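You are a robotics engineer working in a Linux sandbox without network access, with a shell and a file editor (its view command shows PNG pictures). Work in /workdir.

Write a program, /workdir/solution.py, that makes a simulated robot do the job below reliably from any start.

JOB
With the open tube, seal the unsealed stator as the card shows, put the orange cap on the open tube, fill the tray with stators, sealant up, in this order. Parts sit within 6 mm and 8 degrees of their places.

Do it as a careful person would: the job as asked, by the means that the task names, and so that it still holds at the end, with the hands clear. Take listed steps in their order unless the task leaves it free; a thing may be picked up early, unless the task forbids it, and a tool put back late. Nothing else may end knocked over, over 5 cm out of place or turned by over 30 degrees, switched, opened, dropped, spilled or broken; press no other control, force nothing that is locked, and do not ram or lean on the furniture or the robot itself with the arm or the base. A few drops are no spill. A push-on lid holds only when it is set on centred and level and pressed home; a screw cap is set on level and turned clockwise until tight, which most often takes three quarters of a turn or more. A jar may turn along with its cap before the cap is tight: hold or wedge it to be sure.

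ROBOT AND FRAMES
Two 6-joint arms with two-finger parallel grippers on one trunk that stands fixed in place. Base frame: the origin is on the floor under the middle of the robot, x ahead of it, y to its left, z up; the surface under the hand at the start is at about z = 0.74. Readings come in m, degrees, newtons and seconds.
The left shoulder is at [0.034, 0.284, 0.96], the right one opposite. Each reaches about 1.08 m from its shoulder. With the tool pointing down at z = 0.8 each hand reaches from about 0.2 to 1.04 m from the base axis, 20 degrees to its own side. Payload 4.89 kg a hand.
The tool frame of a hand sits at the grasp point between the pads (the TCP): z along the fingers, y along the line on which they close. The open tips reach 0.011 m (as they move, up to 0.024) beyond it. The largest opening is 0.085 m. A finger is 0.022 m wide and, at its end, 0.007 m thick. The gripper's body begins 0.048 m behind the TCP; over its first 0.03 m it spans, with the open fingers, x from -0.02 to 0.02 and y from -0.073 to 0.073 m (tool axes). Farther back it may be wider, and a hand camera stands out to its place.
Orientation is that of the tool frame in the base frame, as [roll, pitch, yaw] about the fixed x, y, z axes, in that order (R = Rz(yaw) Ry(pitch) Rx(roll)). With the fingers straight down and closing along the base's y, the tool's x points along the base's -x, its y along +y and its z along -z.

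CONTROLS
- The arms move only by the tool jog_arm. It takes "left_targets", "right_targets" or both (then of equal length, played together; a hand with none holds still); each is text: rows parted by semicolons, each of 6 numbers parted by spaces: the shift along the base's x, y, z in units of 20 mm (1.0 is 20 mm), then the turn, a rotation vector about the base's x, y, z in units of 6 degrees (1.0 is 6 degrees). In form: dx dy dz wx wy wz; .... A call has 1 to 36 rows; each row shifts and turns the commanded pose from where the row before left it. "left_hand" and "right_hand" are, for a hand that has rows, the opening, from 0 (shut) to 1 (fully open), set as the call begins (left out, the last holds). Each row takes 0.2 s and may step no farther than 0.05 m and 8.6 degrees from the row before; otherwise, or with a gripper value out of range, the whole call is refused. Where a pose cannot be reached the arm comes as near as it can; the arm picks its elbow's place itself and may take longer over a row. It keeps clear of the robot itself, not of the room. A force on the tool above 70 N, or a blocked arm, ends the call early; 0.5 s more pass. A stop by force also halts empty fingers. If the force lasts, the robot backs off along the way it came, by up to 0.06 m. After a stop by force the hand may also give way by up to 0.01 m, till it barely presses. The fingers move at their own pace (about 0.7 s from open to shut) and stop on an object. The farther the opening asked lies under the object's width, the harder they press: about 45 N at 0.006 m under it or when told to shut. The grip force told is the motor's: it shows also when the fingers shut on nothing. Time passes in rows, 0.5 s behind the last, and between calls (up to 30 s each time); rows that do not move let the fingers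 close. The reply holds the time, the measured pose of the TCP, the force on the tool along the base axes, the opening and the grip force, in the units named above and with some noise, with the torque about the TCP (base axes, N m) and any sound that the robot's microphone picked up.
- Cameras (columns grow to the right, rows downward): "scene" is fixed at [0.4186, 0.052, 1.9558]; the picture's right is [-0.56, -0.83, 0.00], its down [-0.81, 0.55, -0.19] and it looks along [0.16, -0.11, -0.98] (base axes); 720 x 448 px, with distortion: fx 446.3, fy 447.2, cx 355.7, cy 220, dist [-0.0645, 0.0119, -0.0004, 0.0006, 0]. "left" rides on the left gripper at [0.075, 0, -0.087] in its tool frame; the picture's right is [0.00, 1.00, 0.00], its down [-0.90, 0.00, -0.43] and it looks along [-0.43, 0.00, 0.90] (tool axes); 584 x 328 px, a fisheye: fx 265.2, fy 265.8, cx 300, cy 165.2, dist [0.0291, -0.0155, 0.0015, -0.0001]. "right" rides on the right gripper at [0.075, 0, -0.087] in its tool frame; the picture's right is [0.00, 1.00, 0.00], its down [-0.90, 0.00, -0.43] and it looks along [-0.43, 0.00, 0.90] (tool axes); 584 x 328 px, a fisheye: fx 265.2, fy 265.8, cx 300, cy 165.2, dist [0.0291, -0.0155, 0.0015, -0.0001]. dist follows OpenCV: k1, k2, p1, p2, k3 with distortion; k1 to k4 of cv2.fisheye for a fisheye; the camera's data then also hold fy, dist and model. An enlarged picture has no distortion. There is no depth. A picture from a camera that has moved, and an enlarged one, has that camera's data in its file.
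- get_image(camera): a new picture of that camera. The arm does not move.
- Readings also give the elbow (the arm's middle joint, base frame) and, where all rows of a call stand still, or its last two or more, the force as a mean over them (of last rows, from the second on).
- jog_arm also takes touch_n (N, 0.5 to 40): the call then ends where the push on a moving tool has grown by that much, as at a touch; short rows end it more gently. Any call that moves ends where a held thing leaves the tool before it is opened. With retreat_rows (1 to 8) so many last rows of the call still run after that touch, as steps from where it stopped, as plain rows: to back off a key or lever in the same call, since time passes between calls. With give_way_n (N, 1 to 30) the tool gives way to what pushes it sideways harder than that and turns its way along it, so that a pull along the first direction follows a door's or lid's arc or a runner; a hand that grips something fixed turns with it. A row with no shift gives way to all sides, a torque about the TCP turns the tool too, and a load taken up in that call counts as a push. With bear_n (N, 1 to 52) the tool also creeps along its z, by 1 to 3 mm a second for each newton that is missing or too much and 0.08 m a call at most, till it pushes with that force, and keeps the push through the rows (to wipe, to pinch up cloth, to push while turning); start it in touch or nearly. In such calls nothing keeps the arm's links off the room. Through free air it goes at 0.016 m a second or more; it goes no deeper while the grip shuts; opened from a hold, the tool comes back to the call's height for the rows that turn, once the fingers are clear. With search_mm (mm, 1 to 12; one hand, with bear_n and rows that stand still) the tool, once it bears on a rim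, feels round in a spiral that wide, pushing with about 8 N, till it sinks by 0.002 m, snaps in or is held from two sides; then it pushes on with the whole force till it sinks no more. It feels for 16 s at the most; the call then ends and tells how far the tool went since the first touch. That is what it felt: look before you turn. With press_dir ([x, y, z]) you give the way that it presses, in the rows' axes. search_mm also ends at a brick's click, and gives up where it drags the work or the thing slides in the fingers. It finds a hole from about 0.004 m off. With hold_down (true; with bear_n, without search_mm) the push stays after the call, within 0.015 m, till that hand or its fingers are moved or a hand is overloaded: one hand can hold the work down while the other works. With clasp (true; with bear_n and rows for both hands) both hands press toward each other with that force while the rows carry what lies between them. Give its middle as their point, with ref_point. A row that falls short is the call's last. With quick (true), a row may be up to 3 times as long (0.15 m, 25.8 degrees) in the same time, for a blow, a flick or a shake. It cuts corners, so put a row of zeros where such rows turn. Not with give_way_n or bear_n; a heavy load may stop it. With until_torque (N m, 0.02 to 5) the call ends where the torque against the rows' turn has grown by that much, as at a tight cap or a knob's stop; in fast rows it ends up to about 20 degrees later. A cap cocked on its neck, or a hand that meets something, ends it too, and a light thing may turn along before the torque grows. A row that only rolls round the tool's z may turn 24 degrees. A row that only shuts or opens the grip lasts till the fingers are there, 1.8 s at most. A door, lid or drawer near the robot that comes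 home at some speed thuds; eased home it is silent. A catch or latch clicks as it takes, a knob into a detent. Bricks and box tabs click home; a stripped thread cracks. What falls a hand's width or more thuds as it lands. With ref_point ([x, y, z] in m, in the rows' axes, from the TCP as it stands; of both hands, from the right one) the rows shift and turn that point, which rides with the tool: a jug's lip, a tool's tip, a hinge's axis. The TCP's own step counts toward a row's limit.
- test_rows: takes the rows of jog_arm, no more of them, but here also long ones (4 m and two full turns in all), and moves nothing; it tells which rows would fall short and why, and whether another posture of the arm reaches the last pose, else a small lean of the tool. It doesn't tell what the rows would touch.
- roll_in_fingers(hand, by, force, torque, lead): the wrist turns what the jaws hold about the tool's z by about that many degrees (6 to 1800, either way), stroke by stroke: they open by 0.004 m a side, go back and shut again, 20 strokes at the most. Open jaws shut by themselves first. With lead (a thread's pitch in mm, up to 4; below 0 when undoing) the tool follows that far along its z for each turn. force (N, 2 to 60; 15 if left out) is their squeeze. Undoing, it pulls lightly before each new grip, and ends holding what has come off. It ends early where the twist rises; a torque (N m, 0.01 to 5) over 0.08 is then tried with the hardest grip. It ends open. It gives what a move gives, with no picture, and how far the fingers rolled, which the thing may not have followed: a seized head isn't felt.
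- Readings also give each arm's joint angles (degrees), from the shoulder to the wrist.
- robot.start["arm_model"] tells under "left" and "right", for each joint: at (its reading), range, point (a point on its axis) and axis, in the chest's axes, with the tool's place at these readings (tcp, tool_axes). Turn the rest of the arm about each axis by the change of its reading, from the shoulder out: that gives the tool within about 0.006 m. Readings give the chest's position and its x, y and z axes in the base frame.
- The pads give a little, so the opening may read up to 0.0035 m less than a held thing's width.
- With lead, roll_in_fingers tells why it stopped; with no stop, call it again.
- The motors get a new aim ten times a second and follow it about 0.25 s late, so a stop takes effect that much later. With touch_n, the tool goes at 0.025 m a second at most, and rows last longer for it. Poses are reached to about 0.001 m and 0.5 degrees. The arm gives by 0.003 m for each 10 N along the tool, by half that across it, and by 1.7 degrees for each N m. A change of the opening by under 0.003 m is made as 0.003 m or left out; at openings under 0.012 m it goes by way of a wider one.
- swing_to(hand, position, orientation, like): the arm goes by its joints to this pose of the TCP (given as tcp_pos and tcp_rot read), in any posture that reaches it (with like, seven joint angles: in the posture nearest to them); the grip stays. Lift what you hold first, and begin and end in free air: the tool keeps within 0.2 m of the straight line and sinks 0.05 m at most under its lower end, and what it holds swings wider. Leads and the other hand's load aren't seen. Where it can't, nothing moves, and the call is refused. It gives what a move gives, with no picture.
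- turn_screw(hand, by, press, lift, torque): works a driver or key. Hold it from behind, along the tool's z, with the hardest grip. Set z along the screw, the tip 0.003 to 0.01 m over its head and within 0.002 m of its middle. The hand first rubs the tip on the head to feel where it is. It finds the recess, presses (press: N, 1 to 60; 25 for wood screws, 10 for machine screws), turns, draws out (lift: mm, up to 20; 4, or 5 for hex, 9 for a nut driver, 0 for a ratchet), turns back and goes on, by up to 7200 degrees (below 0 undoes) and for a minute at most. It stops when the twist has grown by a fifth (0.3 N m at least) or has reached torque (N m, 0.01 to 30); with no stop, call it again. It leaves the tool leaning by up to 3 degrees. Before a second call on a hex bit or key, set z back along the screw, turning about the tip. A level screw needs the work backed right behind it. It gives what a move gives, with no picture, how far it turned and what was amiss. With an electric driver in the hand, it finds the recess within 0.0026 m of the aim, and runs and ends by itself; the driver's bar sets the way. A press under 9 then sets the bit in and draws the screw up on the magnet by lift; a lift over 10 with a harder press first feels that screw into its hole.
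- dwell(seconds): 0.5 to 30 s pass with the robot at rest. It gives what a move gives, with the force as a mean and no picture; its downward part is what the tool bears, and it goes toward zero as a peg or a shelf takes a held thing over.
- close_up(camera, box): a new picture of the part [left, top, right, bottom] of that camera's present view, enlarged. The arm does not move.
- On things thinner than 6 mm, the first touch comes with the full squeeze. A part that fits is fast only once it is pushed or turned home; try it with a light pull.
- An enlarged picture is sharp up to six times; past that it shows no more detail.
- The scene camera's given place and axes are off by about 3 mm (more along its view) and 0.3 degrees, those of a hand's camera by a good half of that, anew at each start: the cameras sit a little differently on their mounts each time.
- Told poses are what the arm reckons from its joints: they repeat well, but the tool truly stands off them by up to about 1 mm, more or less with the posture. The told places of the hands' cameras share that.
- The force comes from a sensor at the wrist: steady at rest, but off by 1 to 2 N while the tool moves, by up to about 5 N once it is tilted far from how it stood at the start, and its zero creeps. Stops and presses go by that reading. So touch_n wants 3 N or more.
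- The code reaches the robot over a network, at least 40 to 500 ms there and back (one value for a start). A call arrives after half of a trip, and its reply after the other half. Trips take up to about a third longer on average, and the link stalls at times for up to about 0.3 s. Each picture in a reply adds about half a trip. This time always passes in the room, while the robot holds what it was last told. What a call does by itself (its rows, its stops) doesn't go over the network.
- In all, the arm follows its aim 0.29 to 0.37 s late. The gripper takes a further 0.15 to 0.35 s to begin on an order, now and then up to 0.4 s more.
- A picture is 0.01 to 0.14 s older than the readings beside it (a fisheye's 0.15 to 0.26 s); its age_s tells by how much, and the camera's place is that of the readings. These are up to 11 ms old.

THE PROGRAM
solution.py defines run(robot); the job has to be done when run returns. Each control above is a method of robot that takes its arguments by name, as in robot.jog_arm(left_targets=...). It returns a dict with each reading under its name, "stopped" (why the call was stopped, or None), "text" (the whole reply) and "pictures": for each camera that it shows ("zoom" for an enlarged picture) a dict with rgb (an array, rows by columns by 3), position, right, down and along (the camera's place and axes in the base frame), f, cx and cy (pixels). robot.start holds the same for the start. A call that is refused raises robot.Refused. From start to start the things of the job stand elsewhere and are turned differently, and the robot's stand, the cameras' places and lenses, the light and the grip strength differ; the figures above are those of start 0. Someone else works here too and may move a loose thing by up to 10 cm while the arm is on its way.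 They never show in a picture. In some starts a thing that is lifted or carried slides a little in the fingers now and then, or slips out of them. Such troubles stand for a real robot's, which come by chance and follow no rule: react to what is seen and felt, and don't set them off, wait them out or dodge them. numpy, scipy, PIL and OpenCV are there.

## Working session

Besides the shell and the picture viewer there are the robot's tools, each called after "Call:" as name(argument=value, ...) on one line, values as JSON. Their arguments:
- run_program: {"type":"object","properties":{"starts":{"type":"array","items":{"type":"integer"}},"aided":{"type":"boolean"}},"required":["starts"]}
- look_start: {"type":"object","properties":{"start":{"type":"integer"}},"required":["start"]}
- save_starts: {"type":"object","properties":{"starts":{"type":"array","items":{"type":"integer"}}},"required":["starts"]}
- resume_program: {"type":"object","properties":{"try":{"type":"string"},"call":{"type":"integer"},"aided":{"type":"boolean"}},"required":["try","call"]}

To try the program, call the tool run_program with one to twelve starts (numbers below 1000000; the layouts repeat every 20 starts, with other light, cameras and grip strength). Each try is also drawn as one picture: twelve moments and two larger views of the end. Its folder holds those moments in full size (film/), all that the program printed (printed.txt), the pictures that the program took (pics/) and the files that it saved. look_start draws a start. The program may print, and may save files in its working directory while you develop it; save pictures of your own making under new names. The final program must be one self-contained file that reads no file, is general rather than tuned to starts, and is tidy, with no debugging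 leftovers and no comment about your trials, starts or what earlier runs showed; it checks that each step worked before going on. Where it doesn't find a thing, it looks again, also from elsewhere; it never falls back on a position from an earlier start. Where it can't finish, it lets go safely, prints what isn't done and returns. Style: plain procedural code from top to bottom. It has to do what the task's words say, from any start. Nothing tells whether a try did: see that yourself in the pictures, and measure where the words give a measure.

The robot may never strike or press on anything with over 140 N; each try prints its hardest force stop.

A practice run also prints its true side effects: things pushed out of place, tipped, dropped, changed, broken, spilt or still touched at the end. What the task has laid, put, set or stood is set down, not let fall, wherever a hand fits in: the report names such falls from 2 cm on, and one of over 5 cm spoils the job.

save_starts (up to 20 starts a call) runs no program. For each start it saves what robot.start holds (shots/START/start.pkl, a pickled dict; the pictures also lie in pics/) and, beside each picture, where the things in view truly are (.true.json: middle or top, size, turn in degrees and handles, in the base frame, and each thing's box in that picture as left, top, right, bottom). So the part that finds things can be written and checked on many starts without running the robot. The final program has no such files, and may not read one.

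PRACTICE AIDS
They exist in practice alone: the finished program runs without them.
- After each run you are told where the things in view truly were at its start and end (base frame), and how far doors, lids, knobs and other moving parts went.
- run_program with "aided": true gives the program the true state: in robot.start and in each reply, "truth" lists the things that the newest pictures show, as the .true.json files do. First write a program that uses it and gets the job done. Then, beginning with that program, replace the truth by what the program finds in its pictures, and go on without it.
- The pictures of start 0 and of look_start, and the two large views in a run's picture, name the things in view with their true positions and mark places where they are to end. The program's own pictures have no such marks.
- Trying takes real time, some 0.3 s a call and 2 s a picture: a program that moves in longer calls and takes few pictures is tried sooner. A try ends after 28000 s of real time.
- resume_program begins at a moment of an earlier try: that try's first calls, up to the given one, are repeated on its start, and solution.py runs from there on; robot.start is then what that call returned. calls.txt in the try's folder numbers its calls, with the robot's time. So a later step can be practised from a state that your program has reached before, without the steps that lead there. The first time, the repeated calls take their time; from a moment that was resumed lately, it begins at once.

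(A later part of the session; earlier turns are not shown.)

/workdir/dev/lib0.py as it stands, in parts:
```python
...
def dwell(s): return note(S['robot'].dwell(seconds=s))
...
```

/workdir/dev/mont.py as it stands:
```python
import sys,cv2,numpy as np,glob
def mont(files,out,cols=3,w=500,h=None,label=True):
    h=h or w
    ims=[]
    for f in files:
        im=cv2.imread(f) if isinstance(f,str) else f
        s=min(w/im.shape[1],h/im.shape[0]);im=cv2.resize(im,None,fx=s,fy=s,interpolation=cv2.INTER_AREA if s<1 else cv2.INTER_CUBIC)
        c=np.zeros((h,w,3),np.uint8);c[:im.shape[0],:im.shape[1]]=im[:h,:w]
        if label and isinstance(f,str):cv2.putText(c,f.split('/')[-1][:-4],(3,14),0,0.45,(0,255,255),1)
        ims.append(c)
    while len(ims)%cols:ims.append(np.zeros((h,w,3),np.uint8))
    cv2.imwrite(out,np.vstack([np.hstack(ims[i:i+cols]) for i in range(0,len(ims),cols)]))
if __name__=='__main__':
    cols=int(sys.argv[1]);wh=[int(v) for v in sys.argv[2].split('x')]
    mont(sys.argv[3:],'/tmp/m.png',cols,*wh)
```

Call:
run_program(starts=[0,1,2,3])

```text
start 0: the program ran to its end; ended at 591 s after 337 calls; force stops 0; side effects: batch tube broken; harm booked: stray ml (test bench, law seal: unset to 0.2474); picture: runs/030_start0/film.png
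truly, at the start (base frame, m): open tube middle [0.429, -0.012, 0.75], turned -92.0 degrees; unsealed stator middle [0.441, -0.189, 0.753], turned -22.0 degrees; taped stator middle [0.517, 0.164, 0.753], turned 3.0 degrees; taped stator middle [0.658, 0.178, 0.753], turned -105.0 degrees; taped stator middle [0.843, 0.174, 0.753], turned 89.0 degrees; taped stator middle [0.452, 0.286, 0.753], turned -117.0 degrees; taped stator middle [0.585, 0.366, 0.753], turned -1.0 degrees; taped stator middle [0.854, 0.331, 0.753], turned 65.0 degrees; taped stator middle [0.455, -0.439, 0.753], turned -119.0 degrees; taped stator middle [0.648, -0.455, 0.753], turned 0.0 degrees; taped stator middle [0.778, -0.485, 0.753], turned -63.0 degrees; taped stator middle [0.442, -0.596, 0.753], turned -85.0 degrees; taped stator middle [0.601, -0.616, 0.753], turned 15.0 degrees; orange cap middle [0.396, -0.318, 0.76], turned -96.0 degrees; batch stator tray middle [0.71, -0.13, 0.758], turned 0.0 degrees
truly, at the end (base frame, m): open tube middle [0.431, -0.014, 0.75], turned -93.0 degrees; unsealed stator middle [0.441, -0.189, 0.753], turned -22.0 degrees; taped stator middle [0.517, 0.164, 0.753], turned 3.0 degrees; taped stator middle [0.658, 0.178, 0.753], turned -105.0 degrees; taped stator middle [0.843, 0.174, 0.753], turned 89.0 degrees; taped stator middle [0.452, 0.286, 0.753], turned -117.0 degrees; taped stator middle [0.585, 0.366, 0.753], turned -1.0 degrees; taped stator middle [0.854, 0.331, 0.753], turned 65.0 degrees; taped stator middle [0.455, -0.439, 0.753], turned -119.0 degrees; taped stator middle [0.648, -0.455, 0.753], turned 0.0 degrees; taped stator middle [0.778, -0.485, 0.753], turned -63.0 degrees; taped stator middle [0.442, -0.596, 0.753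], turned -85.0 degrees; taped stator middle [0.601, -0.616, 0.753], turned 15.0 degrees; yellow plug middle [0.435, 0.53, 0.746], turned 90.0 degrees; green plug middle [0.5, 0.54, 0.746], turned 90.0 degrees; orange cap middle [0.396, -0.318, 0.76], turned -96.0 degrees
Not done: sealing the stator, capping the tube, filling the tray (the tube was not found).

start 1: the program ran to its end; ended at 823 s after 468 calls; force stops 0; side effects: none; picture: runs/030_start1/film.png
truly, at the start (base frame, m): open tube middle [0.486, -0.065, 0.75], turned -94.0 degrees; unsealed stator middle [0.505, -0.228, 0.753], turned 15.0 degrees; taped stator middle [0.537, 0.23, 0.753], turned 122.0 degrees; taped stator middle [0.676, 0.222, 0.753], turned -34.0 degrees; taped stator middle [0.852, 0.21, 0.753], turned -102.0 degrees; taped stator middle [0.517, 0.378, 0.753], turned 166.0 degrees; taped stator middle [0.692, 0.348, 0.753], turned -158.0 degrees; taped stator middle [0.889, 0.348, 0.753], turned -132.0 degrees; taped stator middle [0.501, -0.477, 0.753], turned 72.0 degrees; taped stator middle [0.645, -0.477, 0.753], turned 13.0 degrees; taped stator middle [0.94, -0.445, 0.753], turned 48.0 degrees; taped stator middle [0.547, -0.606, 0.753], turned 45.0 degrees; taped stator middle [0.76, -0.589, 0.753], turned 72.0 degrees; orange cap middle [0.442, -0.369, 0.76], turned -98.0 degrees; batch stator tray middle [0.76, -0.13, 0.758], turned 0.0 degrees
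truly, at the end (base frame, m): open tube middle [0.485, -0.064, 0.75], turned -94.0 degrees; unsealed stator middle [0.505, -0.228, 0.753], turned 15.0 degrees; taped stator middle [0.537, 0.23, 0.753], turned 122.0 degrees; taped stator middle [0.676, 0.222, 0.753], turned -34.0 degrees; taped stator middle [0.852, 0.21, 0.753], turned -102.0 degrees; taped stator middle [0.517, 0.378, 0.753], turned 166.0 degrees; taped stator middle [0.692, 0.348, 0.753], turned -158.0 degrees; taped stator middle [0.889, 0.348, 0.753], turned -132.0 degrees; taped stator middle [0.501, -0.477, 0.753], turned 72.0 degrees; taped stator middle [0.645, -0.477, 0.753], turned 13.0 degrees; taped stator middle [0.94, -0.445, 0.753], turned 48.0 degrees; taped stator middle [0.547, -0.606, 0.753], turned 45.0 degrees; taped stator middle [0.76, -0.589, 0.753], turned 72.0 degrees; orange cap middle [0.443, -0.394, 0.76], turned -89.0 degrees; yellow plug middle [0.485, 0.53, 0.746], turned 90.0 degrees; green plug middle [0.55, 0.54, 0.746], turned 90.0 degrees
Not done: capping the tube, filling the tray (the cap did not click home).

start 2: the program ran to its end; ended at 1012 s after 590 calls; force stops 0; side effects: none; picture: runs/030_start2/film.png
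truly, at the start (base frame, m): open tube middle [0.455, 0.099, 0.75], turned -82.0 degrees; unsealed stator middle [0.449, -0.102, 0.753], turned 65.0 degrees; taped stator middle [0.491, 0.265, 0.753], turned 5.0 degrees; taped stator middle [0.603, 0.311, 0.753], turned -101.0 degrees; taped stator middle [0.744, 0.267, 0.753], turned -111.0 degrees; taped stator middle [0.456, 0.432, 0.753], turned 130.0 degrees; taped stator middle [0.672, 0.47, 0.753], turned -30.0 degrees; taped stator middle [0.93, 0.38, 0.753], turned 22.0 degrees; taped stator middle [0.449, -0.309, 0.753], turned -85.0 degrees; taped stator middle [0.607, -0.37, 0.753], turned 26.0 degrees; taped stator middle [0.816, -0.365, 0.753], turned -165.0 degrees; taped stator middle [0.486, -0.439, 0.753], turned 22.0 degrees; taped stator middle [0.624, -0.548, 0.753], turned -73.0 degrees; orange cap middle [0.476, -0.208, 0.76], turned -86.0 degrees; batch stator tray middle [0.71, -0.03, 0.758], turned 0.0 degrees
truly, at the end (base frame, m): open tube middle [0.456, 0.1, 0.75], turned -82.0 degrees; unsealed stator middle [0.449, -0.102, 0.753], turned 65.0 degrees; taped stator middle [0.591, 0.128, 0.754], turned 21.0 degrees; taped stator middle [0.71, 0.128, 0.754], turned -176.0 degrees; taped stator middle [0.831, 0.128, 0.754], turned -96.0 degrees; taped stator middle [0.713, 0.018, 0.754], turned 130.0 degrees; taped stator middle [0.832, 0.021, 0.754], turned -29.0 degrees; taped stator middle [0.592, 0.019, 0.754], turned 23.0 degrees; taped stator middle [0.591, -0.197, 0.754], turned -100.0 degrees; taped stator middle [0.832, -0.197, 0.754], turned 26.0 degrees; taped stator middle [0.712, -0.197, 0.754], turned -75.0 degrees; taped stator middle [0.711, -0.088, 0.754],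 turned 35.0 degrees; taped stator middle [0.832, -0.087, 0.754], turned -58.0 degrees; yellow plug middle [0.435, 0.63, 0.746], turned 90.0 degrees; green plug middle [0.5, 0.64, 0.746], turned 90.0 degrees; white plug middle [0.565, 0.63, 0.746], turned 90.0 degrees
Not done: filling the tray (only 11 stators are seated).

start 3: the program ran to its end; ended at 522 s after 306 calls; force stops 0; side effects: none; picture: runs/030_start3/film.png
truly, at the start (base frame, m): open tube middle [0.496, 0.051, 0.75], turned -80.0 degrees; unsealed stator middle [0.487, -0.155, 0.753], turned -94.0 degrees; taped stator middle [0.517, 0.279, 0.753], turned 64.0 degrees; taped stator middle [0.644, 0.216, 0.753], turned -84.0 degrees; taped stator middle [0.906, 0.233, 0.753], turned 61.0 degrees; taped stator middle [0.615, 0.486, 0.753], turned -20.0 degrees; taped stator middle [0.662, 0.336, 0.753], turned -40.0 degrees; taped stator middle [0.855, 0.406, 0.753], turned 88.0 degrees; taped stator middle [0.625, -0.418, 0.753], turned 130.0 degrees; taped stator middle [0.811, -0.385, 0.753], turned 104.0 degrees; taped stator middle [0.838, -0.536, 0.753], turned -93.0 degrees; taped stator middle [0.495, -0.599, 0.753], turned -95.0 degrees; taped stator middle [0.668, -0.544, 0.753], turned -112.0 degrees; orange cap middle [0.525, -0.256, 0.76], turned -84.0 degrees; batch stator tray middle [0.76, -0.08, 0.758], turned 0.0 degrees
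truly, at the end (base frame, m): open tube middle [0.496, 0.049, 0.75], turned -81.0 degrees; unsealed stator middle [0.487, -0.155, 0.753], turned -94.0 degrees; taped stator middle [0.517, 0.279, 0.753], turned 64.0 degrees; taped stator middle [0.644, 0.216, 0.753], turned -84.0 degrees; taped stator middle [0.906, 0.233, 0.753], turned 61.0 degrees; taped stator middle [0.615, 0.486, 0.753], turned -20.0 degrees; taped stator middle [0.662, 0.336, 0.753], turned -40.0 degrees; taped stator middle [0.855, 0.406, 0.753], turned 88.0 degrees; taped stator middle [0.625, -0.418, 0.753], turned 130.0 degrees; taped stator middle [0.811, -0.385, 0.753], turned 104.0 degrees; taped stator middle [0.838, -0.536, 0.753], turned -93.0 degrees; taped stator middle [0.495, -0.599, 0.753], turned -95.0 degrees; taped stator middle [0.668, -0.544, 0.753], turned -112.0 degrees; yellow plug middle [0.485, 0.58, 0.746], turned 90.0 degrees; green plug middle [0.55, 0.59, 0.746], turned 90.0 degrees; orange cap middle [0.525, -0.256, 0.76], turned -84.0 degrees
Not done: sealing the stator, capping the tube, filling the tray (the unsealed stator was not found).
```

```bash
cd /workdir; grep -E "close_on|NOTE|bead_vol|dab|lift_tube F|stator_model" runs/030_start0/log.txt | cut -c1-130 | head -120
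```

```text
  11.3 #7    fit stator_model ([  0.4402  -0.1888   0.74   -21.9832   0.       0.    ],0.6412)
  16.7 #9   fit stator_model ([  0.4408  -0.188    0.74   -21.85     0.       0.    ],0.6402)
  16.7 #9   fit stator_model ([  0.4408  -0.188    0.7401 -21.9795  -0.1769  -0.0413],0.6406)
  21.3 #11   fit stator_model ([  0.4403  -0.188    0.74   -22.9302   0.       0.    ],0.6364)
  21.3 #11   fit stator_model ([  0.4398  -0.188    0.7406 -22.9618  -0.0084   0.607 ],0.6381)
  25.8 #13   fit stator_model ([  0.4402  -0.189    0.74   -22.0764   0.       0.    ],0.6277)
  25.8 #13   fit stator_model ([  0.4399  -0.1884   0.7401 -22.1277   1.5936   0.6991],0.6338)
  35.2 #16   fit stator_model ([  0.4402  -0.1887   0.74   -21.5141   0.       0.    ],0.6338)
  35.2 #16   fit stator_model ([  0.4399  -0.1885   0.7412 -21.508   -0.3483   0.7834],0.6426)
  39.8 #18   fit stator_model ([  0.4417  -0.1904   0.74   -22.935    0.       0.    ],0.6154)
  39.8 #18   fit stator_model ([  0.4405  -0.1903   0.7426 -22.8432   0.3975   0.7665],0.6368)
  44.3 #20   fit stator_model ([  0.4429  -0.1885   0.74   -21.8675   0.       0.    ],0.6066)
  44.3 #20   fit stator_model ([  0.4429  -0.1884   0.7418 -22.0681   1.8257   0.2386],0.6385)
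  53.2 #23   fit stator_model ([  0.4413  -0.1887   0.74   -22.8387   0.       0.    ],0.6405)
  53.2 #24   fit stator_model ([  0.441   -0.1889   0.74   -22.1449   0.       0.    ],0.6246)
  70.7 #33    < bead_volume 2.483
  72.5 #34    < close_on_tube 9.5
  73.9 #36    < bead_volume 2.855
  75.9 #37    < close_on_tube 13.6
  77.3 #39    < bead_volume 26.1
  79.3 #40    < close_on_tube 8.7
  82.2 #42    < close_on_tube 39.9
  85.0 #44    < close_on_tube 0.0
  87.7 #46    < close_on_tube 0.0
  90.5 #48    < close_on_tube 0.0
  93.4 #50    < close_on_tube 0.1
  94.7 #51   < lift_tube False
  96.1 #53    < bead_volume 57.92
  97.9 #54    < close_on_tube 1.6
 102.0 #56    NOTE ['stopped in row 1 (left hand): the held thing left the tool; the commanded pose is now the measured one']
 102.0 #56    < close_on_tube 1.2
 104.9 #58    < close_on_tube 41.1
 107.5 #60    < close_on_tube 0.0
 110.4 #62    < close_on_tube 0.1
 113.5 #64    < close_on_tube 2.3
 114.9 #65   < lift_tube False
 116.2 #67    < bead_volume 100.1
 118.0 #68    < close_on_tube 3.7
 121.7 #70    < close_on_tube 0.0
 124.9 #72    < close_on_tube 6.7
 126.4 #73   > dab ([  0.4413  -0.1887   0.74   -22.8387   0.       0.    ],[  0.441   -0.1889   0.74   -22.1449   0.       0.    
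 130.3 #76     < bead_volume 8.787
 130.3 #76   < dab False
 137.5 #78    NOTE ['stopped in row 10 (left hand): the force on the tool changed by as much as was asked; the commanded pose now 
 139.1 #80    < bead_volume 2.145
 140.9 #81    < close_on_tube 0.0
 142.7 #83    < bead_volume 2.483
 144.5 #84    < close_on_tube 0.1
 146.0 #86    < bead_volume 4.713
 147.7 #87    < close_on_tube 0.0
 149.0 #89    < bead_volume 2.855
 151.6 #90    NOTE ['stopped in row 1 (left hand): the held thing left the tool; the commanded pose is now the measured one']
 151.6 #90    < close_on_tube 1.0
 153.0 #92    < bead_volume 21.32
 154.8 #93    < close_on_tube 6.6
 156.3 #95    < bead_volume 21.32
 158.0 #96    < close_on_tube 12.3
 159.5 #98    < bead_volume 26.1
 162.4 #99    NOTE ['stopped in row 1 (left hand): the held thing left the tool; the commanded pose is now the measured one']
 162.4 #99    < close_on_tube 2.8
 166.2 #101    < close_on_tube 6.0
 167.7 #102   > dab ([  0.4413  -0.1887   0.74   -22.8387   0.       0.    ],[  0.441   -0.1889   0.74   -22.1449   0.       0.   
 171.5 #105     < bead_volume 47.09
 174.3 #107    fit stator_model ([  0.4409  -0.1888   0.74   -21.9179   0.       0.    ],0.5848)
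 183.9 #112    < bead_volume 15.91
 183.9 #112   < dab True
 192.6 #116    < bead_volume 4.19
 194.4 #118    < bead_volume 2.145
 196.6 #119    < close_on_tube 11.1
 198.0 #121    < bead_volume 2.145
 200.6 #122    < close_on_tube 12.0
 202.0 #124    < bead_volume 2.855
 203.8 #125    < close_on_tube 15.8
 205.2 #127    < bead_volume 5.887
 207.0 #128    < close_on_tube 12.7
 208.4 #130    < bead_volume 19.87
 210.4 #131    < close_on_tube 18.0
 211.9 #133    < bead_volume 37.71
 214.8 #134    NOTE ['stopped in row 1 (left hand): the held thing left the tool; the commanded pose is now the measured one']
 214.8 #134    < close_on_tube 4.7
 217.7 #136    < close_on_tube 4.1
 221.5 #138    < close_on_tube 5.4
 223.0 #139   > dab ([  0.4413  -0.1887   0.74   -22.8387   0.       0.    ],[  0.441   -0.1889   0.74   -22.1449   0.       0.   
 226.6 #142     < bead_volume 67.05
 229.2 #144    fit stator_model ([  0.4406  -0.1889   0.74   -22.6347   0.       0.    ],0.5103)
 238.8 #149    < bead_volume 8.787
 238.8 #149   < dab True
 247.3 #153    < bead_volume 2.855
 250.0 #154    < close_on_tube 12.1
 251.4 #156    < bead_volume 2.145
 253.2 #157    < close_on_tube 13.0
 254.6 #159    < bead_volume 4.19
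 256.6 #160    < close_on_tube 15.6
 258.1 #162    < bead_volume 14.71
 260.2 #163    < close_on_tube 16.1
 261.7 #165    < bead_volume 26.1
 263.5 #166    < close_on_tube 6.2
 264.9 #167   > dab ([  0.4413  -0.1887   0.74   -22.8387   0.       0.    ],[  0.441   -0.1889   0.74   -22.1449   0.       0.   
 268.7 #170     < bead_volume 35.57
 271.3 #172    fit stator_model ([  0.4405  -0.1889   0.74   -22.4714   0.       0.    ],0.4373)
 280.8 #177    < bead_volume 3.263
 280.8 #177   < dab True
 287.4 #179    NOTE ['stopped in row 9 (left hand): the force on the tool changed by as much as was asked; the commanded pose now 
 288.9 #181    < bead_volume 37.71
 290.9 #183    < bead_volume 3.263
 293.5 #184    < close_on_tube 16.8
 295.0 #186    < bead_volume 13.58
 296.9 #187    < close_on_tube 19.7
 298.2 #189    < bead_volume 29.66
 299.9 #190    < close_on_tube 7.1
 301.4 #191   > dab ([  0.4413  -0.1887   0.74   -22.8387   0.       0.    ],[  0.441   -0.1889   0.74   -22.1449   0.       0.   
 305.2 #194     < bead_volume 44.62
 307.7 #196    fit stator_model ([  0.4405  -0.189    0.74   -22.4538   0.       0.    ],0.4453)
 317.4 #201    < bead_volume 6.54
 317.4 #201   < dab True
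 324.1 #203    NOTE ['stopped in row 10 (left hand): the force on the tool changed by as much as was asked; the commanded pose now
 325.8 #205    < bead_volume 3.263
 328.4 #206    < close_on_tube 16.7
 329.9 #208    < bead_volume 9.637
 331.6 #210    < bead_volume 13.58
```

```bash
cd /workdir; sed -n '/ 70.7 #33/,/ 126.4 #73/p' runs/030_start0/log.txt | grep -v "fit \|close_on" | cut -c1-140; for k in 1 2 3; do echo == $k; grep -E "close_on|bead_vol|< dab" runs/030_start$k/log.txt | awk '{ if ($4=="close_on_tube") printf "F%s ",$5; else if ($4=="bead_volume") printf "v%d ",$5; else print $5}'; done
```

```text
  70.7 #33    < bead_volume 2.483
  72.5 #34    grip l 0.0266 w0.0293 g9.5
  73.9 #35    grip l 0.0360 w0.0364 g0.0
  73.9 #36    < bead_volume 2.855
  75.9 #37    grip l 0.0261 w0.0293 g13.6
  77.3 #38    grip l 0.0360 w0.0360 g0.0
  77.3 #39    < bead_volume 26.1
  77.3 #39   < draw_bead None
  77.3 #39   > lift_tube ()
  79.3 #40    grip l 0.0276 w0.0293 g8.7
  80.8 #41    grip l 0.0360 w0.0364 g0.0
  82.2 #42    grip l 0.0279 w0.0280 g39.9
  83.5 #43    grip l 0.0360 w0.0364 g0.1
  85.0 #44    grip l 0.0299 w0.0304 g0.0
  86.2 #45    grip l 0.0360 w0.0364 g0.1
  87.7 #46    grip l 0.0289 w0.0293 g0.0
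  89.1 #47    grip l 0.0360 w0.0364 g0.1
  90.5 #48    grip l 0.0280 w0.0284 g0.0
  92.0 #49    grip l 0.0360 w0.0364 g0.0
  93.4 #50    grip l 0.0270 w0.0272 g0.1
  94.7 #51    grip l 0.0360 w0.0364 g0.0
  94.7 #51   < lift_tube False
  94.7 #51   > lay_tube ()
  96.1 #52    grip l 0.0450 w0.0452 g0.1
  96.1 #52   < lay_tube None
  96.1 #52   > draw_bead ()
  96.1 #53    < bead_volume 57.92
  96.1 #53   < draw_bead None
  96.1 #53   > lift_tube ()
  97.9 #54    grip l 0.0261 w0.0272 g1.6
  99.4 #55    grip l 0.0360 w0.0356 g0.0
 102.0 #56    NOTE ['stopped in row 1 (left hand): the held thing left the tool; the commanded pose is now the measured one']
 102.0 #56    grip l 0.0253 w0.0260 g1.2
 103.5 #57    grip l 0.0360 w0.0356 g0.0
 104.9 #58    grip l 0.0245 w0.0252 g41.1
 106.0 #59    grip l 0.0360 w0.0364 g0.1
 107.5 #60    grip l 0.0265 w0.0265 g0.0
 108.9 #61    grip l 0.0360 w0.0364 g0.0
 110.4 #62    grip l 0.0256 w0.0252 g0.1
 112.0 #63    grip l 0.0360 w0.0364 g0.0
 113.5 #64    grip l 0.0246 w0.0252 g2.3
 114.9 #65    grip l 0.0360 w0.0360 g0.1
 114.9 #65   < lift_tube False
 114.9 #65   > lay_tube ()
 116.2 #66    grip l 0.0450 w0.0448 g0.0
 116.2 #66   < lay_tube None
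 116.2 #66   > draw_bead ()
 116.2 #67    < bead_volume 100.1
 116.2 #67   < draw_bead None
 116.2 #67   > lift_tube ()
 118.0 #68    grip l 0.0240 w0.0252 g3.7
 119.4 #69    grip l 0.0360 w0.0356 g0.0
 121.7 #70    grip l 0.0236 w0.0272 g0.0
 123.5 #71    grip l 0.0360 w0.0364 g0.0
 124.9 #72    grip l 0.0226 w0.0244 g6.7
 126.4 #73    move l [ 0.4284 -0.0096  0.7964] [ 89. -40.] err [ 0.1  0.  -0.2] F[ 3.  -3.4 -2. ] w0.0244 g7.0
== 1
v2 F5.2 v3 F8.5 v3 F10.3 v2 F10.8 v4 F12.1 v15 F12.5 v27 F4.0 F3.9 F4.3 F5.8 v26 v3 True
v2 F12.2 v17 F12.7 v27 F5.8 v27 v3 True
v2 v2 F12.3 v18 F13.0 v47 F6.7 v44 v2 True
v2 F14.5 v33 F5.6 v31 v2 True
v2 v2 F16.6 v31 F6.0 v29 v3 True
v3 F15.3 v39 F6.2 v39 v3 True
v2 F12.9 v31 F6.6 v31 v3 True
v3 v3 F17.1 v52 F8.1 v52 v2 True
v3 F8.2 v2 v2 F8.1 v2 v2 F8.2 v2 v2 F8.1 v2 v2 F5.9 v2 == 2
v3 F7.5 v2 F9.9 v3 F10.9 v7 F11.4 v18 F14.1 v37 F1.1 F0.0 F7.2 v113 v3 True
v3 F7.2 v3 F10.9 v6 F14.0 v22 F6.1 v21 v2 True
v2 F14.3 v22 F5.8 v19 v2 True
v3 F11.0 v7 F14.4 v19 F11.7 v26 F5.5 v24 v2 True
v3 F13.0 v17 F14.0 v31 F6.0 v27 v5 True
v3 F14.6 v18 F14.1 v33 F8.9 F8.1 v29 v2 True
v2 v3 F13.2 v12 F14.1 v27 F6.2 v26 v2 True
v2 F14.5 v29 F5.5 v29 v3 True
v2 F8.7 F7.4 v2 == 3
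v2 F5.9 v3 F9.9 v2 F9.7 v3 F12.5 v13 F13.4 v24 F4.3 F5.0 v22 v13 False
v14 F12.4 v27 F4.3 F5.2 v26 v3 True
v2 v3 F14.6 v33 F6.7 v31 v2 True
v2 F15.1 v33 F6.8 v31 v2 True
v2 F14.5 v22 F7.3 v19 v12 False
v12 F15.0 v35 F6.8 v33 v3 True
v3 F14.9 v35 F4.6 F6.5 v33 v8 True
v8 v8 F15.2 v39 F6.5 v37 v3 True
v2 v2 F14.8 v21 F14.9 v39 F6.7 v35 v2 True
v3 F14.4 v19 F14.9 v42 F6.2 v42 v4 True
```

```bash
cd /workdir; cp solution.py /tmp/sol_v2.py; sed -n 30,44p runs/030_start0/calls.txt | cut -c1-160
cat > solution.py <<'E'
STILL="0 0 0 0 0 0"
def run(robot):
    def g(o,rows=1):
        t=run.r['clock']
        run.r=r=robot.jog_arm(left_targets=";".join([STILL]*rows),left_hand=o/0.085)
        return "%.1fs w%.1f g%.1f%s"%(r['clock']-t,r['left_width']*1000,r['left_gripper_force'],' STOP' if r['stopped'] else '')
    def d():
        run.r=r=robot.dwell(seconds=0.5); return "w%.1f g%.1f"%(r['left_width']*1000,r['left_gripper_force'])
    run.r=robot.start
    out=[]
    for o in [0.0276]*10+[0.0278]*8+[0.028]*8+[0.0283]*6+[0.0286]*6:
        out.append("%.1f: %s | %s | %s"%(o*1000,g(o),d(),d())); g(0.036)
    print("\n".join(out))
E
```

```text
30 65.3 s close_up
31 67.9 s jog_arm
32 70.7 s jog_arm
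33 70.8 s close_up
34 72.5 s jog_arm
35 73.9 s jog_arm
36 74.0 s close_up
37 75.9 s jog_arm
38 77.3 s jog_arm
39 77.5 s close_up
40 79.3 s jog_arm
41 80.8 s jog_arm
42 82.2 s jog_arm
43 83.5 s jog_arm
44 85.0 s jog_arm
```

Call:
resume_program(try="030_start0", call=33)

```text
start 0: the program ran to its end; ended at 268 s after 152 calls; force stops 0; side effects: none; picture: runs/031_start0/film.png
truly, at the start (base frame, m): open tube middle [0.429, -0.012, 0.75], turned -92.0 degrees; unsealed stator middle [0.441, -0.189, 0.753], turned -22.0 degrees; taped stator middle [0.517, 0.164, 0.753], turned 3.0 degrees; taped stator middle [0.658, 0.178, 0.753], turned -105.0 degrees; taped stator middle [0.843, 0.174, 0.753], turned 89.0 degrees; taped stator middle [0.452, 0.286, 0.753], turned -117.0 degrees; taped stator middle [0.585, 0.366, 0.753], turned -1.0 degrees; taped stator middle [0.854, 0.331, 0.753], turned 65.0 degrees; taped stator middle [0.455, -0.439, 0.753], turned -119.0 degrees; taped stator middle [0.648, -0.455, 0.753], turned 0.0 degrees; taped stator middle [0.778, -0.485, 0.753], turned -63.0 degrees; taped stator middle [0.442, -0.596, 0.753], turned -85.0 degrees; taped stator middle [0.601, -0.616, 0.753], turned 15.0 degrees; orange cap middle [0.396, -0.318, 0.76], turned -96.0 degrees; batch stator tray middle [0.71, -0.13, 0.758], turned 0.0 degrees
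truly, at the end (base frame, m): open tube middle [0.428, -0.012, 0.75], turned -93.0 degrees; unsealed stator middle [0.441, -0.189, 0.753], turned -22.0 degrees; taped stator middle [0.517, 0.164, 0.753], turned 3.0 degrees; taped stator middle [0.658, 0.178, 0.753], turned -105.0 degrees; taped stator middle [0.843, 0.174, 0.753], turned 89.0 degrees; taped stator middle [0.452, 0.286, 0.753], turned -117.0 degrees; taped stator middle [0.585, 0.366, 0.753], turned -1.0 degrees; taped stator middle [0.854, 0.331, 0.753], turned 65.0 degrees; taped stator middle [0.455, -0.439, 0.753], turned -119.0 degrees; taped stator middle [0.648, -0.455, 0.753], turned 0.0 degrees; taped stator middle [0.778, -0.485, 0.753], turned -63.0 degrees; taped stator middle [0.442, -0.596, 0.753], turned -85.0 degrees; orange cap middle [0.396, -0.318, 0.76], turned -96.0 degrees; batch stator tray middle [0.71, -0.13, 0.758], turned 0.0 degrees
27.6: 1.6s w29.5 g6.0 | w29.5 g5.9 | w29.5 g5.8
27.6: 1.4s w29.5 g4.8 | w29.5 g5.5 | w29.5 g5.1
27.6: 2.4s w37.2 g0.0 STOP | w28.0 g0.7 | w28.0 g0.7
27.6: 1.4s w28.0 g0.9 | w28.0 g0.6 | w28.0 g0.4
27.6: 1.5s w28.0 g0.5 | w28.0 g0.7 | w28.0 g0.4
27.6: 1.5s w28.0 g0.1 | w28.0 g0.4 | w28.0 g0.5
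27.6: 1.4s w28.0 g0.2 | w28.0 g0.1 | w28.0 g0.1
27.6: 1.5s w28.0 g0.0 | w28.0 g0.0 | w28.0 g0.1
27.6: 1.2s w28.0 g0.0 | w28.0 g0.1 | w28.0 g0.0
27.6: 1.4s w28.0 g0.0 | w28.0 g0.0 | w28.0 g0.1
27.8: 1.4s w28.0 g0.2 | w28.0 g0.2 | w28.0 g0.0
27.8: 1.2s w28.0 g0.0 | w28.0 g0.0 | w28.0 g0.0
27.8: 1.5s w28.0 g0.0 | w28.0 g0.1 | w28.0 g0.1
27.8: 1.5s w28.0 g0.1 | w28.0 g0.1 | w28.0 g0.1
27.8: 1.5s w28.0 g0.0 | w28.0 g0.0 | w28.0 g0.1
27.8: 1.5s w28.0 g0.0 | w28.0 g0.0 | w28.0 g0.1
27.8: 1.5s w28.0 g0.0 | w28.0 g0.0 | w28.0 g0.1
27.8: 1.3s w28.0 g0.0 | w28.0 g0.1 | w28.0 g0.0
28.0: 1.5s w28.0 g0.1 | w28.0 g0.2 | w28.0 g0.1
28.0: 1.5s w28.0 g0.1 | w28.0 g0.0 | w28.0 g0.0
28.0: 1.5s w28.0 g0.1 | w28.0 g0.1 | w28.0 g0.0
28.0: 1.3s w28.0 g0.0 | w28.0 g0.1 | w28.0 g0.1
28.0: 1.4s w28.0 g0.1 | w28.0 g0.1 | w28.0 g0.0
28.0: 1.5s w28.0 g0.1 | w28.0 g0.1 | w28.0 g0.0
28.0: 1.4s w28.0 g0.1 | w28.0 g0.0 | w28.0 g0.1
28.0: 1.4s w28.0 g0.0 | w28.0 g0.1 | w28.0 g0.1
28.3: 1.4s w28.0 g0.0 | w28.0 g0.1 | w28.0 g0.0
28.3: 1.2s w28.0 g0.0 | w28.0 g0.1 | w28.0 g0.1
28.3: 1.5s w28.0 g0.2 | w28.0 g0.0 | w28.0 g0.1
28.3: 1.5s w28.0 g0.1 | w28.0 g0.0 | w28.0 g0.0
28.3: 1.5s w28.0 g0.1 | w28.0 g0.1 | w28.0 g0.1
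28.3: 1.4s w28.0 g0.1 | w28.0 g0.1 | w28.0 g0.1
28.6: 1.4s w29.3 g0.1 | w29.3 g0.0 | w29.3 g0.2
28.6: 1.5s w29.3 g0.1 | w29.3 g0.0 | w29.3 g0.1
28.6: 1.4s w29.3 g0.0 | w29.3 g0.1 | w29.3 g0.1
28.6: 1.5s w29.3 g0.0 | w29.3 g0.1 | w29.3 g0.0
28.6: 1.4s w29.3 g0.0 | w29.3 g0.1 | w29.3 g0.0
28.6: 1.4s w29.3 g0.1 | w29.3 g0.1 | w29.3 g0.0
```

```bash
cd /workdir; cat > solution.py <<'E'
STILL="0 0 0 0 0 0"
def run(robot):
    def s(r): return "%.2f w%.1f g%.1f"%(r['clock']-run.t,r['left_width']*1000,r['left_gripper_force'])
    def g(o,rows=1):
        run.t=run.r['clock']
        run.r=r=robot.jog_arm(left_targets=";".join([STILL]*rows),left_hand=o/0.085)
        return s(r)+(' STOP' if r['stopped'] else '')
    def d():
        r=robot.test_rows(left_targets=STILL)
        if 'left_width' not in r: r=robot.close_up(camera='left',box=[270,130,330,190])
        run.r=r
        return s(r)
    run.r=robot.start
    for i in range(4):
        a=g(0.0276);txt=run.r['text']
        print(a,'|',' | '.join(d() for _ in range(8 if i==2 else 2)))
        if i==2: print(txt)
        else: robot.dwell(seconds=0.5); run.r=robot.dwell(seconds=0.5)
        print('   open',g(0.036))
    print(robot.test_rows(left_targets=STILL))
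E
```

```text
(no output)
```

Call:
resume_program(try="030_start0", call=33)

```text
start 0: the program crashed; ended at 73 s after 3 calls; force stops 0; side effects: batch tube is still touched; picture: runs/032_start0/film.png
truly, at the start (base frame, m): open tube middle [0.429, -0.012, 0.75], turned -92.0 degrees; unsealed stator middle [0.441, -0.189, 0.753], turned -22.0 degrees; taped stator middle [0.517, 0.164, 0.753], turned 3.0 degrees; taped stator middle [0.658, 0.178, 0.753], turned -105.0 degrees; taped stator middle [0.843, 0.174, 0.753], turned 89.0 degrees; taped stator middle [0.452, 0.286, 0.753], turned -117.0 degrees; taped stator middle [0.585, 0.366, 0.753], turned -1.0 degrees; taped stator middle [0.854, 0.331, 0.753], turned 65.0 degrees; taped stator middle [0.455, -0.439, 0.753], turned -119.0 degrees; taped stator middle [0.648, -0.455, 0.753], turned 0.0 degrees; taped stator middle [0.778, -0.485, 0.753], turned -63.0 degrees; taped stator middle [0.442, -0.596, 0.753], turned -85.0 degrees; taped stator middle [0.601, -0.616, 0.753], turned 15.0 degrees; orange cap middle [0.396, -0.318, 0.76], turned -96.0 degrees; batch stator tray middle [0.71, -0.13, 0.758], turned 0.0 degrees
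truly, at the end (base frame, m): open tube middle [0.428, -0.012, 0.75], turned -90.0 degrees; unsealed stator middle [0.441, -0.189, 0.753], turned -22.0 degrees; taped stator middle [0.517, 0.164, 0.753], turned 3.0 degrees; taped stator middle [0.658, 0.178, 0.753], turned -105.0 degrees; taped stator middle [0.843, 0.174, 0.753], turned 89.0 degrees; taped stator middle [0.452, 0.286, 0.753], turned -117.0 degrees; taped stator middle [0.585, 0.366, 0.753], turned -1.0 degrees; taped stator middle [0.854, 0.331, 0.753], turned 65.0 degrees; taped stator middle [0.455, -0.439, 0.753], turned -119.0 degrees; taped stator middle [0.648, -0.455, 0.753], turned 0.0 degrees; taped stator middle [0.778, -0.485, 0.753], turned -63.0 degrees; taped stator middle [0.442, -0.596, 0.753], turned -85.0 degrees; taped stator middle [0.601, -0.616, 0.753], turned 15.0 degrees; orange cap middle [0.396, -0.318, 0.76], turned -96.0 degrees; batch stator tray middle [0.71, -0.13, 0.758], turned 0.0 degrees
Traceback (most recent call last):
  File "solution.py", line 16, in run
    print(a,'|',' | '.join(d() for _ in range(8 if i==2 else 2)))
                ~~~~~~~~~~^^^^^^^^^^^^^^^^^^^^^^^^^^^^^^^^^^^^^^
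  File "solution.py", line 16, in <genexpr>
    print(a,'|',' | '.join(d() for _ in range(8 if i==2 else 2)))
                           ~^^
  File "solution.py", line 12, in d
    return s(r)
  File "solution.py", line 3, in s
    def s(r): return "%.2f w%.1f g%.1f"%(r['clock']-run.t,r['left_width']*1000,r['left_gripper_force'])
                                         ~^^^^^^^^^
KeyError: 'clock'
```

```bash
cd /workdir; cat > solution.py <<'E'
STILL="0 0 0 0 0 0"
def run(robot):
    def s(r): return "%.2f w%.1f g%.1f"%(r['clock']-run.t,r['left_width']*1000,r['left_gripper_force'])
    def g(o,rows=1):
        run.t=run.r['clock']
        run.r=r=robot.jog_arm(left_targets=";".join([STILL]*rows),left_hand=o/0.085)
        return s(r)+(' STOP' if r['stopped'] else '')
    def d():
        run.r=r=robot.dwell(seconds=0.5); return s(r)
    run.r=robot.start
    for i in range(3):
        a=g(0.0276);txt=run.r['text']
        if i==2:
            print(a,txt)
            robot.close_up(camera='left',box=[200,120,400,320])
        print(a,d(),d())
        print('   open',g(0.036))
    print(list(robot.test_rows(left_targets=STILL)),list(robot.get_image(camera='left')))
E
```

```text
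(no output)
```

Call:
resume_program(try="030_start0", call=33)

```text
start 0: the program ran to its end; ended at 88 s after 15 calls; force stops 0; side effects: none; picture: runs/033_start0/film.png
truly, at the start (base frame, m): open tube middle [0.429, -0.012, 0.75], turned -92.0 degrees; unsealed stator middle [0.441, -0.189, 0.753], turned -22.0 degrees; taped stator middle [0.517, 0.164, 0.753], turned 3.0 degrees; taped stator middle [0.658, 0.178, 0.753], turned -105.0 degrees; taped stator middle [0.843, 0.174, 0.753], turned 89.0 degrees; taped stator middle [0.452, 0.286, 0.753], turned -117.0 degrees; taped stator middle [0.585, 0.366, 0.753], turned -1.0 degrees; taped stator middle [0.854, 0.331, 0.753], turned 65.0 degrees; taped stator middle [0.455, -0.439, 0.753], turned -119.0 degrees; taped stator middle [0.648, -0.455, 0.753], turned 0.0 degrees; taped stator middle [0.778, -0.485, 0.753], turned -63.0 degrees; taped stator middle [0.442, -0.596, 0.753], turned -85.0 degrees; taped stator middle [0.601, -0.616, 0.753], turned 15.0 degrees; orange cap middle [0.396, -0.318, 0.76], turned -96.0 degrees; batch stator tray middle [0.71, -0.13, 0.758], turned 0.0 degrees
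truly, at the end (base frame, m): open tube middle [0.428, -0.012, 0.75], turned -93.0 degrees; unsealed stator middle [0.441, -0.189, 0.753], turned -22.0 degrees; taped stator middle [0.517, 0.164, 0.753], turned 3.0 degrees; taped stator middle [0.658, 0.178, 0.753], turned -105.0 degrees; taped stator middle [0.843, 0.174, 0.753], turned 89.0 degrees; taped stator middle [0.452, 0.286, 0.753], turned -117.0 degrees; taped stator middle [0.585, 0.366, 0.753], turned -1.0 degrees; taped stator middle [0.854, 0.331, 0.753], turned 65.0 degrees; taped stator middle [0.455, -0.439, 0.753], turned -119.0 degrees; taped stator middle [0.648, -0.455, 0.753], turned 0.0 degrees; taped stator middle [0.778, -0.485, 0.753], turned -63.0 degrees; taped stator middle [0.442, -0.596, 0.753], turned -85.0 degrees; taped stator middle [0.601, -0.616, 0.753], turned 15.0 degrees; orange cap middle [0.396, -0.318, 0.76], turned -96.0 degrees; batch stator tray middle [0.71, -0.13, 0.758], turned 0.0 degrees
1.60 w29.5 g5.6 2.70 w29.5 g5.9 3.90 w29.5 g5.5
   open 1.50 w36.8 g0.1
1.40 w29.5 g5.3 2.60 w29.5 g4.5 3.70 w29.5 g5.1
   open 1.50 w35.6 g0.0
2.40 w37.2 g0.1 STOP clock: 83.8
left_tcp_pos: [0.4282, -0.0097, 0.7656]
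left_tcp_rot: [179.9, -40.1, -90.9]
left_wrist_force: [2.6, -3.2, -0.4]
left_mean force: [2.62, -3.11, -0.21]
left_moment: [0.3, 0.25, -0.16]
left_width: 0.0372
left_gripper_force: 0.1
left_joint angles: [19.5, 35.7, 0.0, 130.0, 180.6, 52.3, 113.7]
left_elbow: [0.2921, 0.3303, 1.3049]
right_tcp_pos: [0.509, -0.3048, 0.9384]
right_tcp_rot: [-180.0, 20.1, -60.1]
right_wrist_force: [1.0, 0.5, 0.6]
right_mean force: [0.86, 0.57, 0.79]
right_moment: [-0.11, 0.1, 0.07]
right_width: 0.0853
right_gripper_force: 0.1
right_joint angles: [-10.8, 4.9, 0.0, 114.9, 106.3, 74.9, -132.4]
right_elbow: [0.0969, -0.4199, 1.3829]
left joints allow a turn about the tool's z of: [280.0, -60.0]
chest position: [-0.0001, 0.0, 0.9601]
chest axes: [[1.0, 0.0, 0.0], [0.0, 1.0, 0.0], [0.0, 0.0, 1.0]]
stopped in row 1 (left hand): the held thing left the tool; the commanded pose is now the measured one
2.40 w37.2 g0.1 STOP 3.80 w28.0 g1.1 5.00 w28.0 g1.6
   open 1.30 w35.6 g0.1
['stopped', 'text', 'every row is in reach', 'pictures'] ['stopped', 'text', 'taken', 'pictures']
```

```bash
cd /workdir; ls runs/033_start0/pics runs/033_start0/film; python3 dev/mont.py 2 600x600 $(ls runs/033_start0/pics/*zoom.png | tail -1) $(ls runs/033_start0/pics/*left.png | tail -1)
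```

```text
runs/033_start0/film:
00_71s.png
01_71s.png
02_76s.png
03_76s.png
04_76s.png
05_81s.png
06_81s.png
07_86s.png
08_86s.png
09_86s.png
10_88s.png
11_88s.png

runs/033_start0/pics:
045_zoom.json
045_zoom.png
057_zoom.json
057_zoom.png
063_left.json
063_left.png
```

View /tmp/m.png

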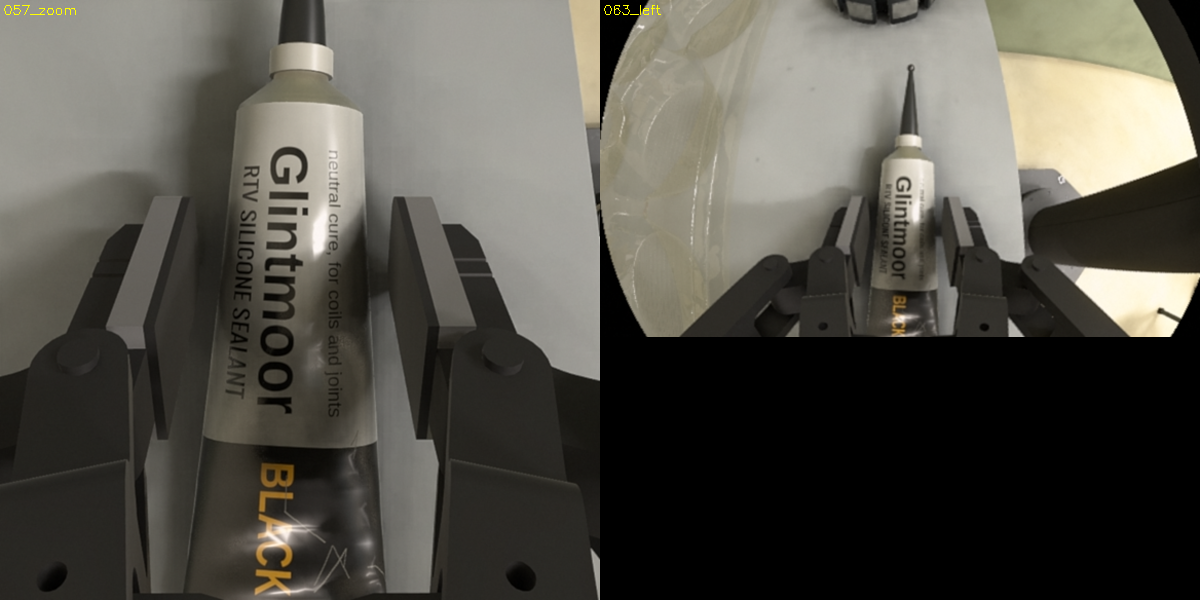

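```bash
cd /workdir; grep -m3 -E "bead_vol|grip l" runs/030_start1/log.txt | cut -c1-100; grep -E "grip l 0.02" runs/030_start1/log.txt | head -14 | awk '{printf "%s %s %s | ",$5,$6,$7}'; echo; grep -E "grip l 0.02" runs/030_start2/log.txt | head -14 | awk '{printf "%s %s %s | ",$5,$6,$7}'; echo; grep -E "grip l 0.02" runs/030_start3/log.txt | head -14 | awk '{printf "%s %s %s | ",$5,$6,$7}'
cat > solution.py <<'E'
STILL="0 0 0 0 0 0"
def run(robot):
    def g(o,rows=1):
        t=run.r['clock']
        run.r=r=robot.jog_arm(left_targets=";".join([STILL]*rows),left_hand=o/0.085)
        return "%.1f/%.1f/%.1f%s"%(r['clock']-t,r['left_width']*1000,r['left_gripper_force'],'STOP' if r['stopped'] else '')
    run.r=robot.jog_arm(left_targets=STILL)
    for o in [0.0268,0.027,0.0272,0.0274,0.0276,0.0278,0.028,0.0283]:
        out=[]
        for i in range(10):
            out.append(g(o));f=run.r['left_gripper_force']; g(0.036)
        print(o,' '.join(out))
        if f<1.5: break
E
```

```text
  60.6 #27    grip l 0.0450 w0.0453 g0.1
  75.4 #35    < bead_volume 2.855
  77.3 #36    grip l 0.0266 w0.0292 g5.2
0.0266 w0.0292 g5.2 | 0.0256 w0.0292 g8.5 | 0.0250 w0.0292 g10.3 | 0.0246 w0.0292 g10.8 | 0.0243 w0.0292 g12.1 | 0.0240 w0.0292 g12.5 | 0.0276 w0.0297 g4.0 | 0.0272 w0.0297 g3.9 | 0.0268 w0.0297 g4.3 | 0.0265 w0.0297 g5.8 | 0.0238 w0.0292 g12.2 | 0.0235 w0.0292 g12.7 | 0.0263 w0.0297 g5.8 | 0.0231 w0.0292 g12.3 | 
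0.0266 w0.0293 g7.5 | 0.0259 w0.0293 g9.9 | 0.0254 w0.0293 g10.9 | 0.0251 w0.0293 g11.4 | 0.0249 w0.0293 g14.1 | 0.0276 w0.0377 g1.1 | 0.0268 w0.0296 g0.0 | 0.0258 w0.0284 g7.2 | 0.0250 w0.0281 g7.2 | 0.0242 w0.0281 g10.9 | 0.0239 w0.0281 g14.0 | 0.0259 w0.0284 g6.1 | 0.0241 w0.0281 g14.3 | 0.0258 w0.0284 g5.8 | 
0.0266 w0.0296 g5.9 | 0.0256 w0.0292 g9.9 | 0.0252 w0.0292 g9.7 | 0.0247 w0.0292 g12.5 | 0.0245 w0.0292 g13.4 | 0.0276 w0.0296 g4.3 | 0.0272 w0.0296 g5.0 | 0.0242 w0.0288 g12.4 | 0.0270 w0.0292 g4.3 | 0.0267 w0.0292 g5.2 | 0.0238 w0.0292 g14.6 | 0.0264 w0.0292 g6.7 | 0.0238 w0.0292 g15.1 | 0.0264 w0.0292 g6.8 | 
```

Call:
resume_program(try="030_start0", call=33)

```text
start 0: the program ran to its end; ended at 307 s after 161 calls; force stops 0; side effects: none; picture: runs/034_start0/film.png
truly, at the start (base frame, m): open tube middle [0.429, -0.012, 0.75], turned -92.0 degrees; unsealed stator middle [0.441, -0.189, 0.753], turned -22.0 degrees; taped stator middle [0.517, 0.164, 0.753], turned 3.0 degrees; taped stator middle [0.658, 0.178, 0.753], turned -105.0 degrees; taped stator middle [0.843, 0.174, 0.753], turned 89.0 degrees; taped stator middle [0.452, 0.286, 0.753], turned -117.0 degrees; taped stator middle [0.585, 0.366, 0.753], turned -1.0 degrees; taped stator middle [0.854, 0.331, 0.753], turned 65.0 degrees; taped stator middle [0.455, -0.439, 0.753], turned -119.0 degrees; taped stator middle [0.648, -0.455, 0.753], turned 0.0 degrees; taped stator middle [0.778, -0.485, 0.753], turned -63.0 degrees; taped stator middle [0.442, -0.596, 0.753], turned -85.0 degrees; taped stator middle [0.601, -0.616, 0.753], turned 15.0 degrees; orange cap middle [0.396, -0.318, 0.76], turned -96.0 degrees; batch stator tray middle [0.71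, -0.13, 0.758], turned 0.0 degrees
truly, at the end (base frame, m): open tube middle [0.428, -0.015, 0.75], turned -94.0 degrees; unsealed stator middle [0.441, -0.189, 0.753], turned -22.0 degrees; taped stator middle [0.517, 0.164, 0.753], turned 3.0 degrees; taped stator middle [0.658, 0.178, 0.753], turned -105.0 degrees; taped stator middle [0.843, 0.174, 0.753], turned 89.0 degrees; taped stator middle [0.452, 0.286, 0.753], turned -117.0 degrees; taped stator middle [0.585, 0.366, 0.753], turned -1.0 degrees; taped stator middle [0.854, 0.331, 0.753], turned 65.0 degrees; taped stator middle [0.455, -0.439, 0.753], turned -119.0 degrees; taped stator middle [0.648, -0.455, 0.753], turned 0.0 degrees; taped stator middle [0.778, -0.485, 0.753], turned -63.0 degrees; taped stator middle [0.442, -0.596, 0.753], turned -85.0 degrees; taped stator middle [0.601, -0.616, 0.753], turned 15.0 degrees; orange cap middle [0.396, -0.318, 0.76], turned -96.0 degrees; batch stator tray middle [0.71, -0.13, 0.758], turned 0.0 degrees
0.0268 1.4/29.3/11.0 1.7/29.3/10.5 1.7/29.3/10.7 1.7/29.3/10.9 1.4/29.3/10.5 1.2/29.3/9.6 1.5/29.3/9.0 1.3/29.3/9.1 1.5/29.3/8.5 1.3/29.3/8.6
0.027 1.7/29.5/10.7 1.7/29.5/9.7 2.1/29.5/9.6 1.4/29.5/9.8 1.4/29.5/9.7 1.5/29.5/9.6 1.3/29.5/8.8 1.5/29.5/8.8 1.4/29.5/8.9 1.4/29.5/8.1
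0.0272 1.5/29.5/8.9 1.3/29.5/9.1 1.5/29.5/9.0 1.5/29.5/8.6 1.5/29.5/9.1 1.4/29.5/9.3 1.4/29.5/8.9 1.4/29.5/8.5 1.5/29.5/8.6 1.5/29.5/8.3
0.0274 1.6/29.5/10.1 1.5/29.5/10.6 1.6/29.5/10.7 1.6/29.5/10.7 1.6/29.5/10.2 1.4/29.5/9.5 1.4/29.5/10.1 1.4/29.5/9.9 1.4/29.5/9.6 1.6/29.5/9.8
0.0276 1.6/29.5/9.8 1.6/29.5/11.0 1.7/29.5/10.4 1.4/29.5/9.9 1.6/29.5/9.9 1.7/29.5/10.1 1.6/29.5/9.9 1.2/29.5/10.0 1.6/29.5/10.4 1.7/29.5/10.7
0.0278 1.3/29.5/10.5 1.5/29.5/11.1 1.4/29.5/10.1 1.5/29.5/10.4 1.4/29.5/9.9 1.2/29.5/10.7 1.4/29.5/10.4 1.2/29.5/10.2 1.4/29.5/10.9 1.5/29.5/10.5
0.028 1.5/30.0/6.0 2.3/29.5/8.6 1.4/30.0/6.1 1.7/30.0/9.8 1.3/30.0/5.8 1.3/30.0/9.6 1.3/30.0/5.8 1.6/30.0/10.4 1.4/30.0/5.7 1.6/30.0/9.6
0.0283 1.4/30.0/5.9 1.5/30.0/5.1 2.5/37.2/0.1STOP 1.3/28.4/0.1 1.4/28.4/0.1 1.5/28.4/0.0 1.4/28.4/0.0 1.4/28.4/0.0 1.2/28.4/0.1 1.4/28.4/0.1
```

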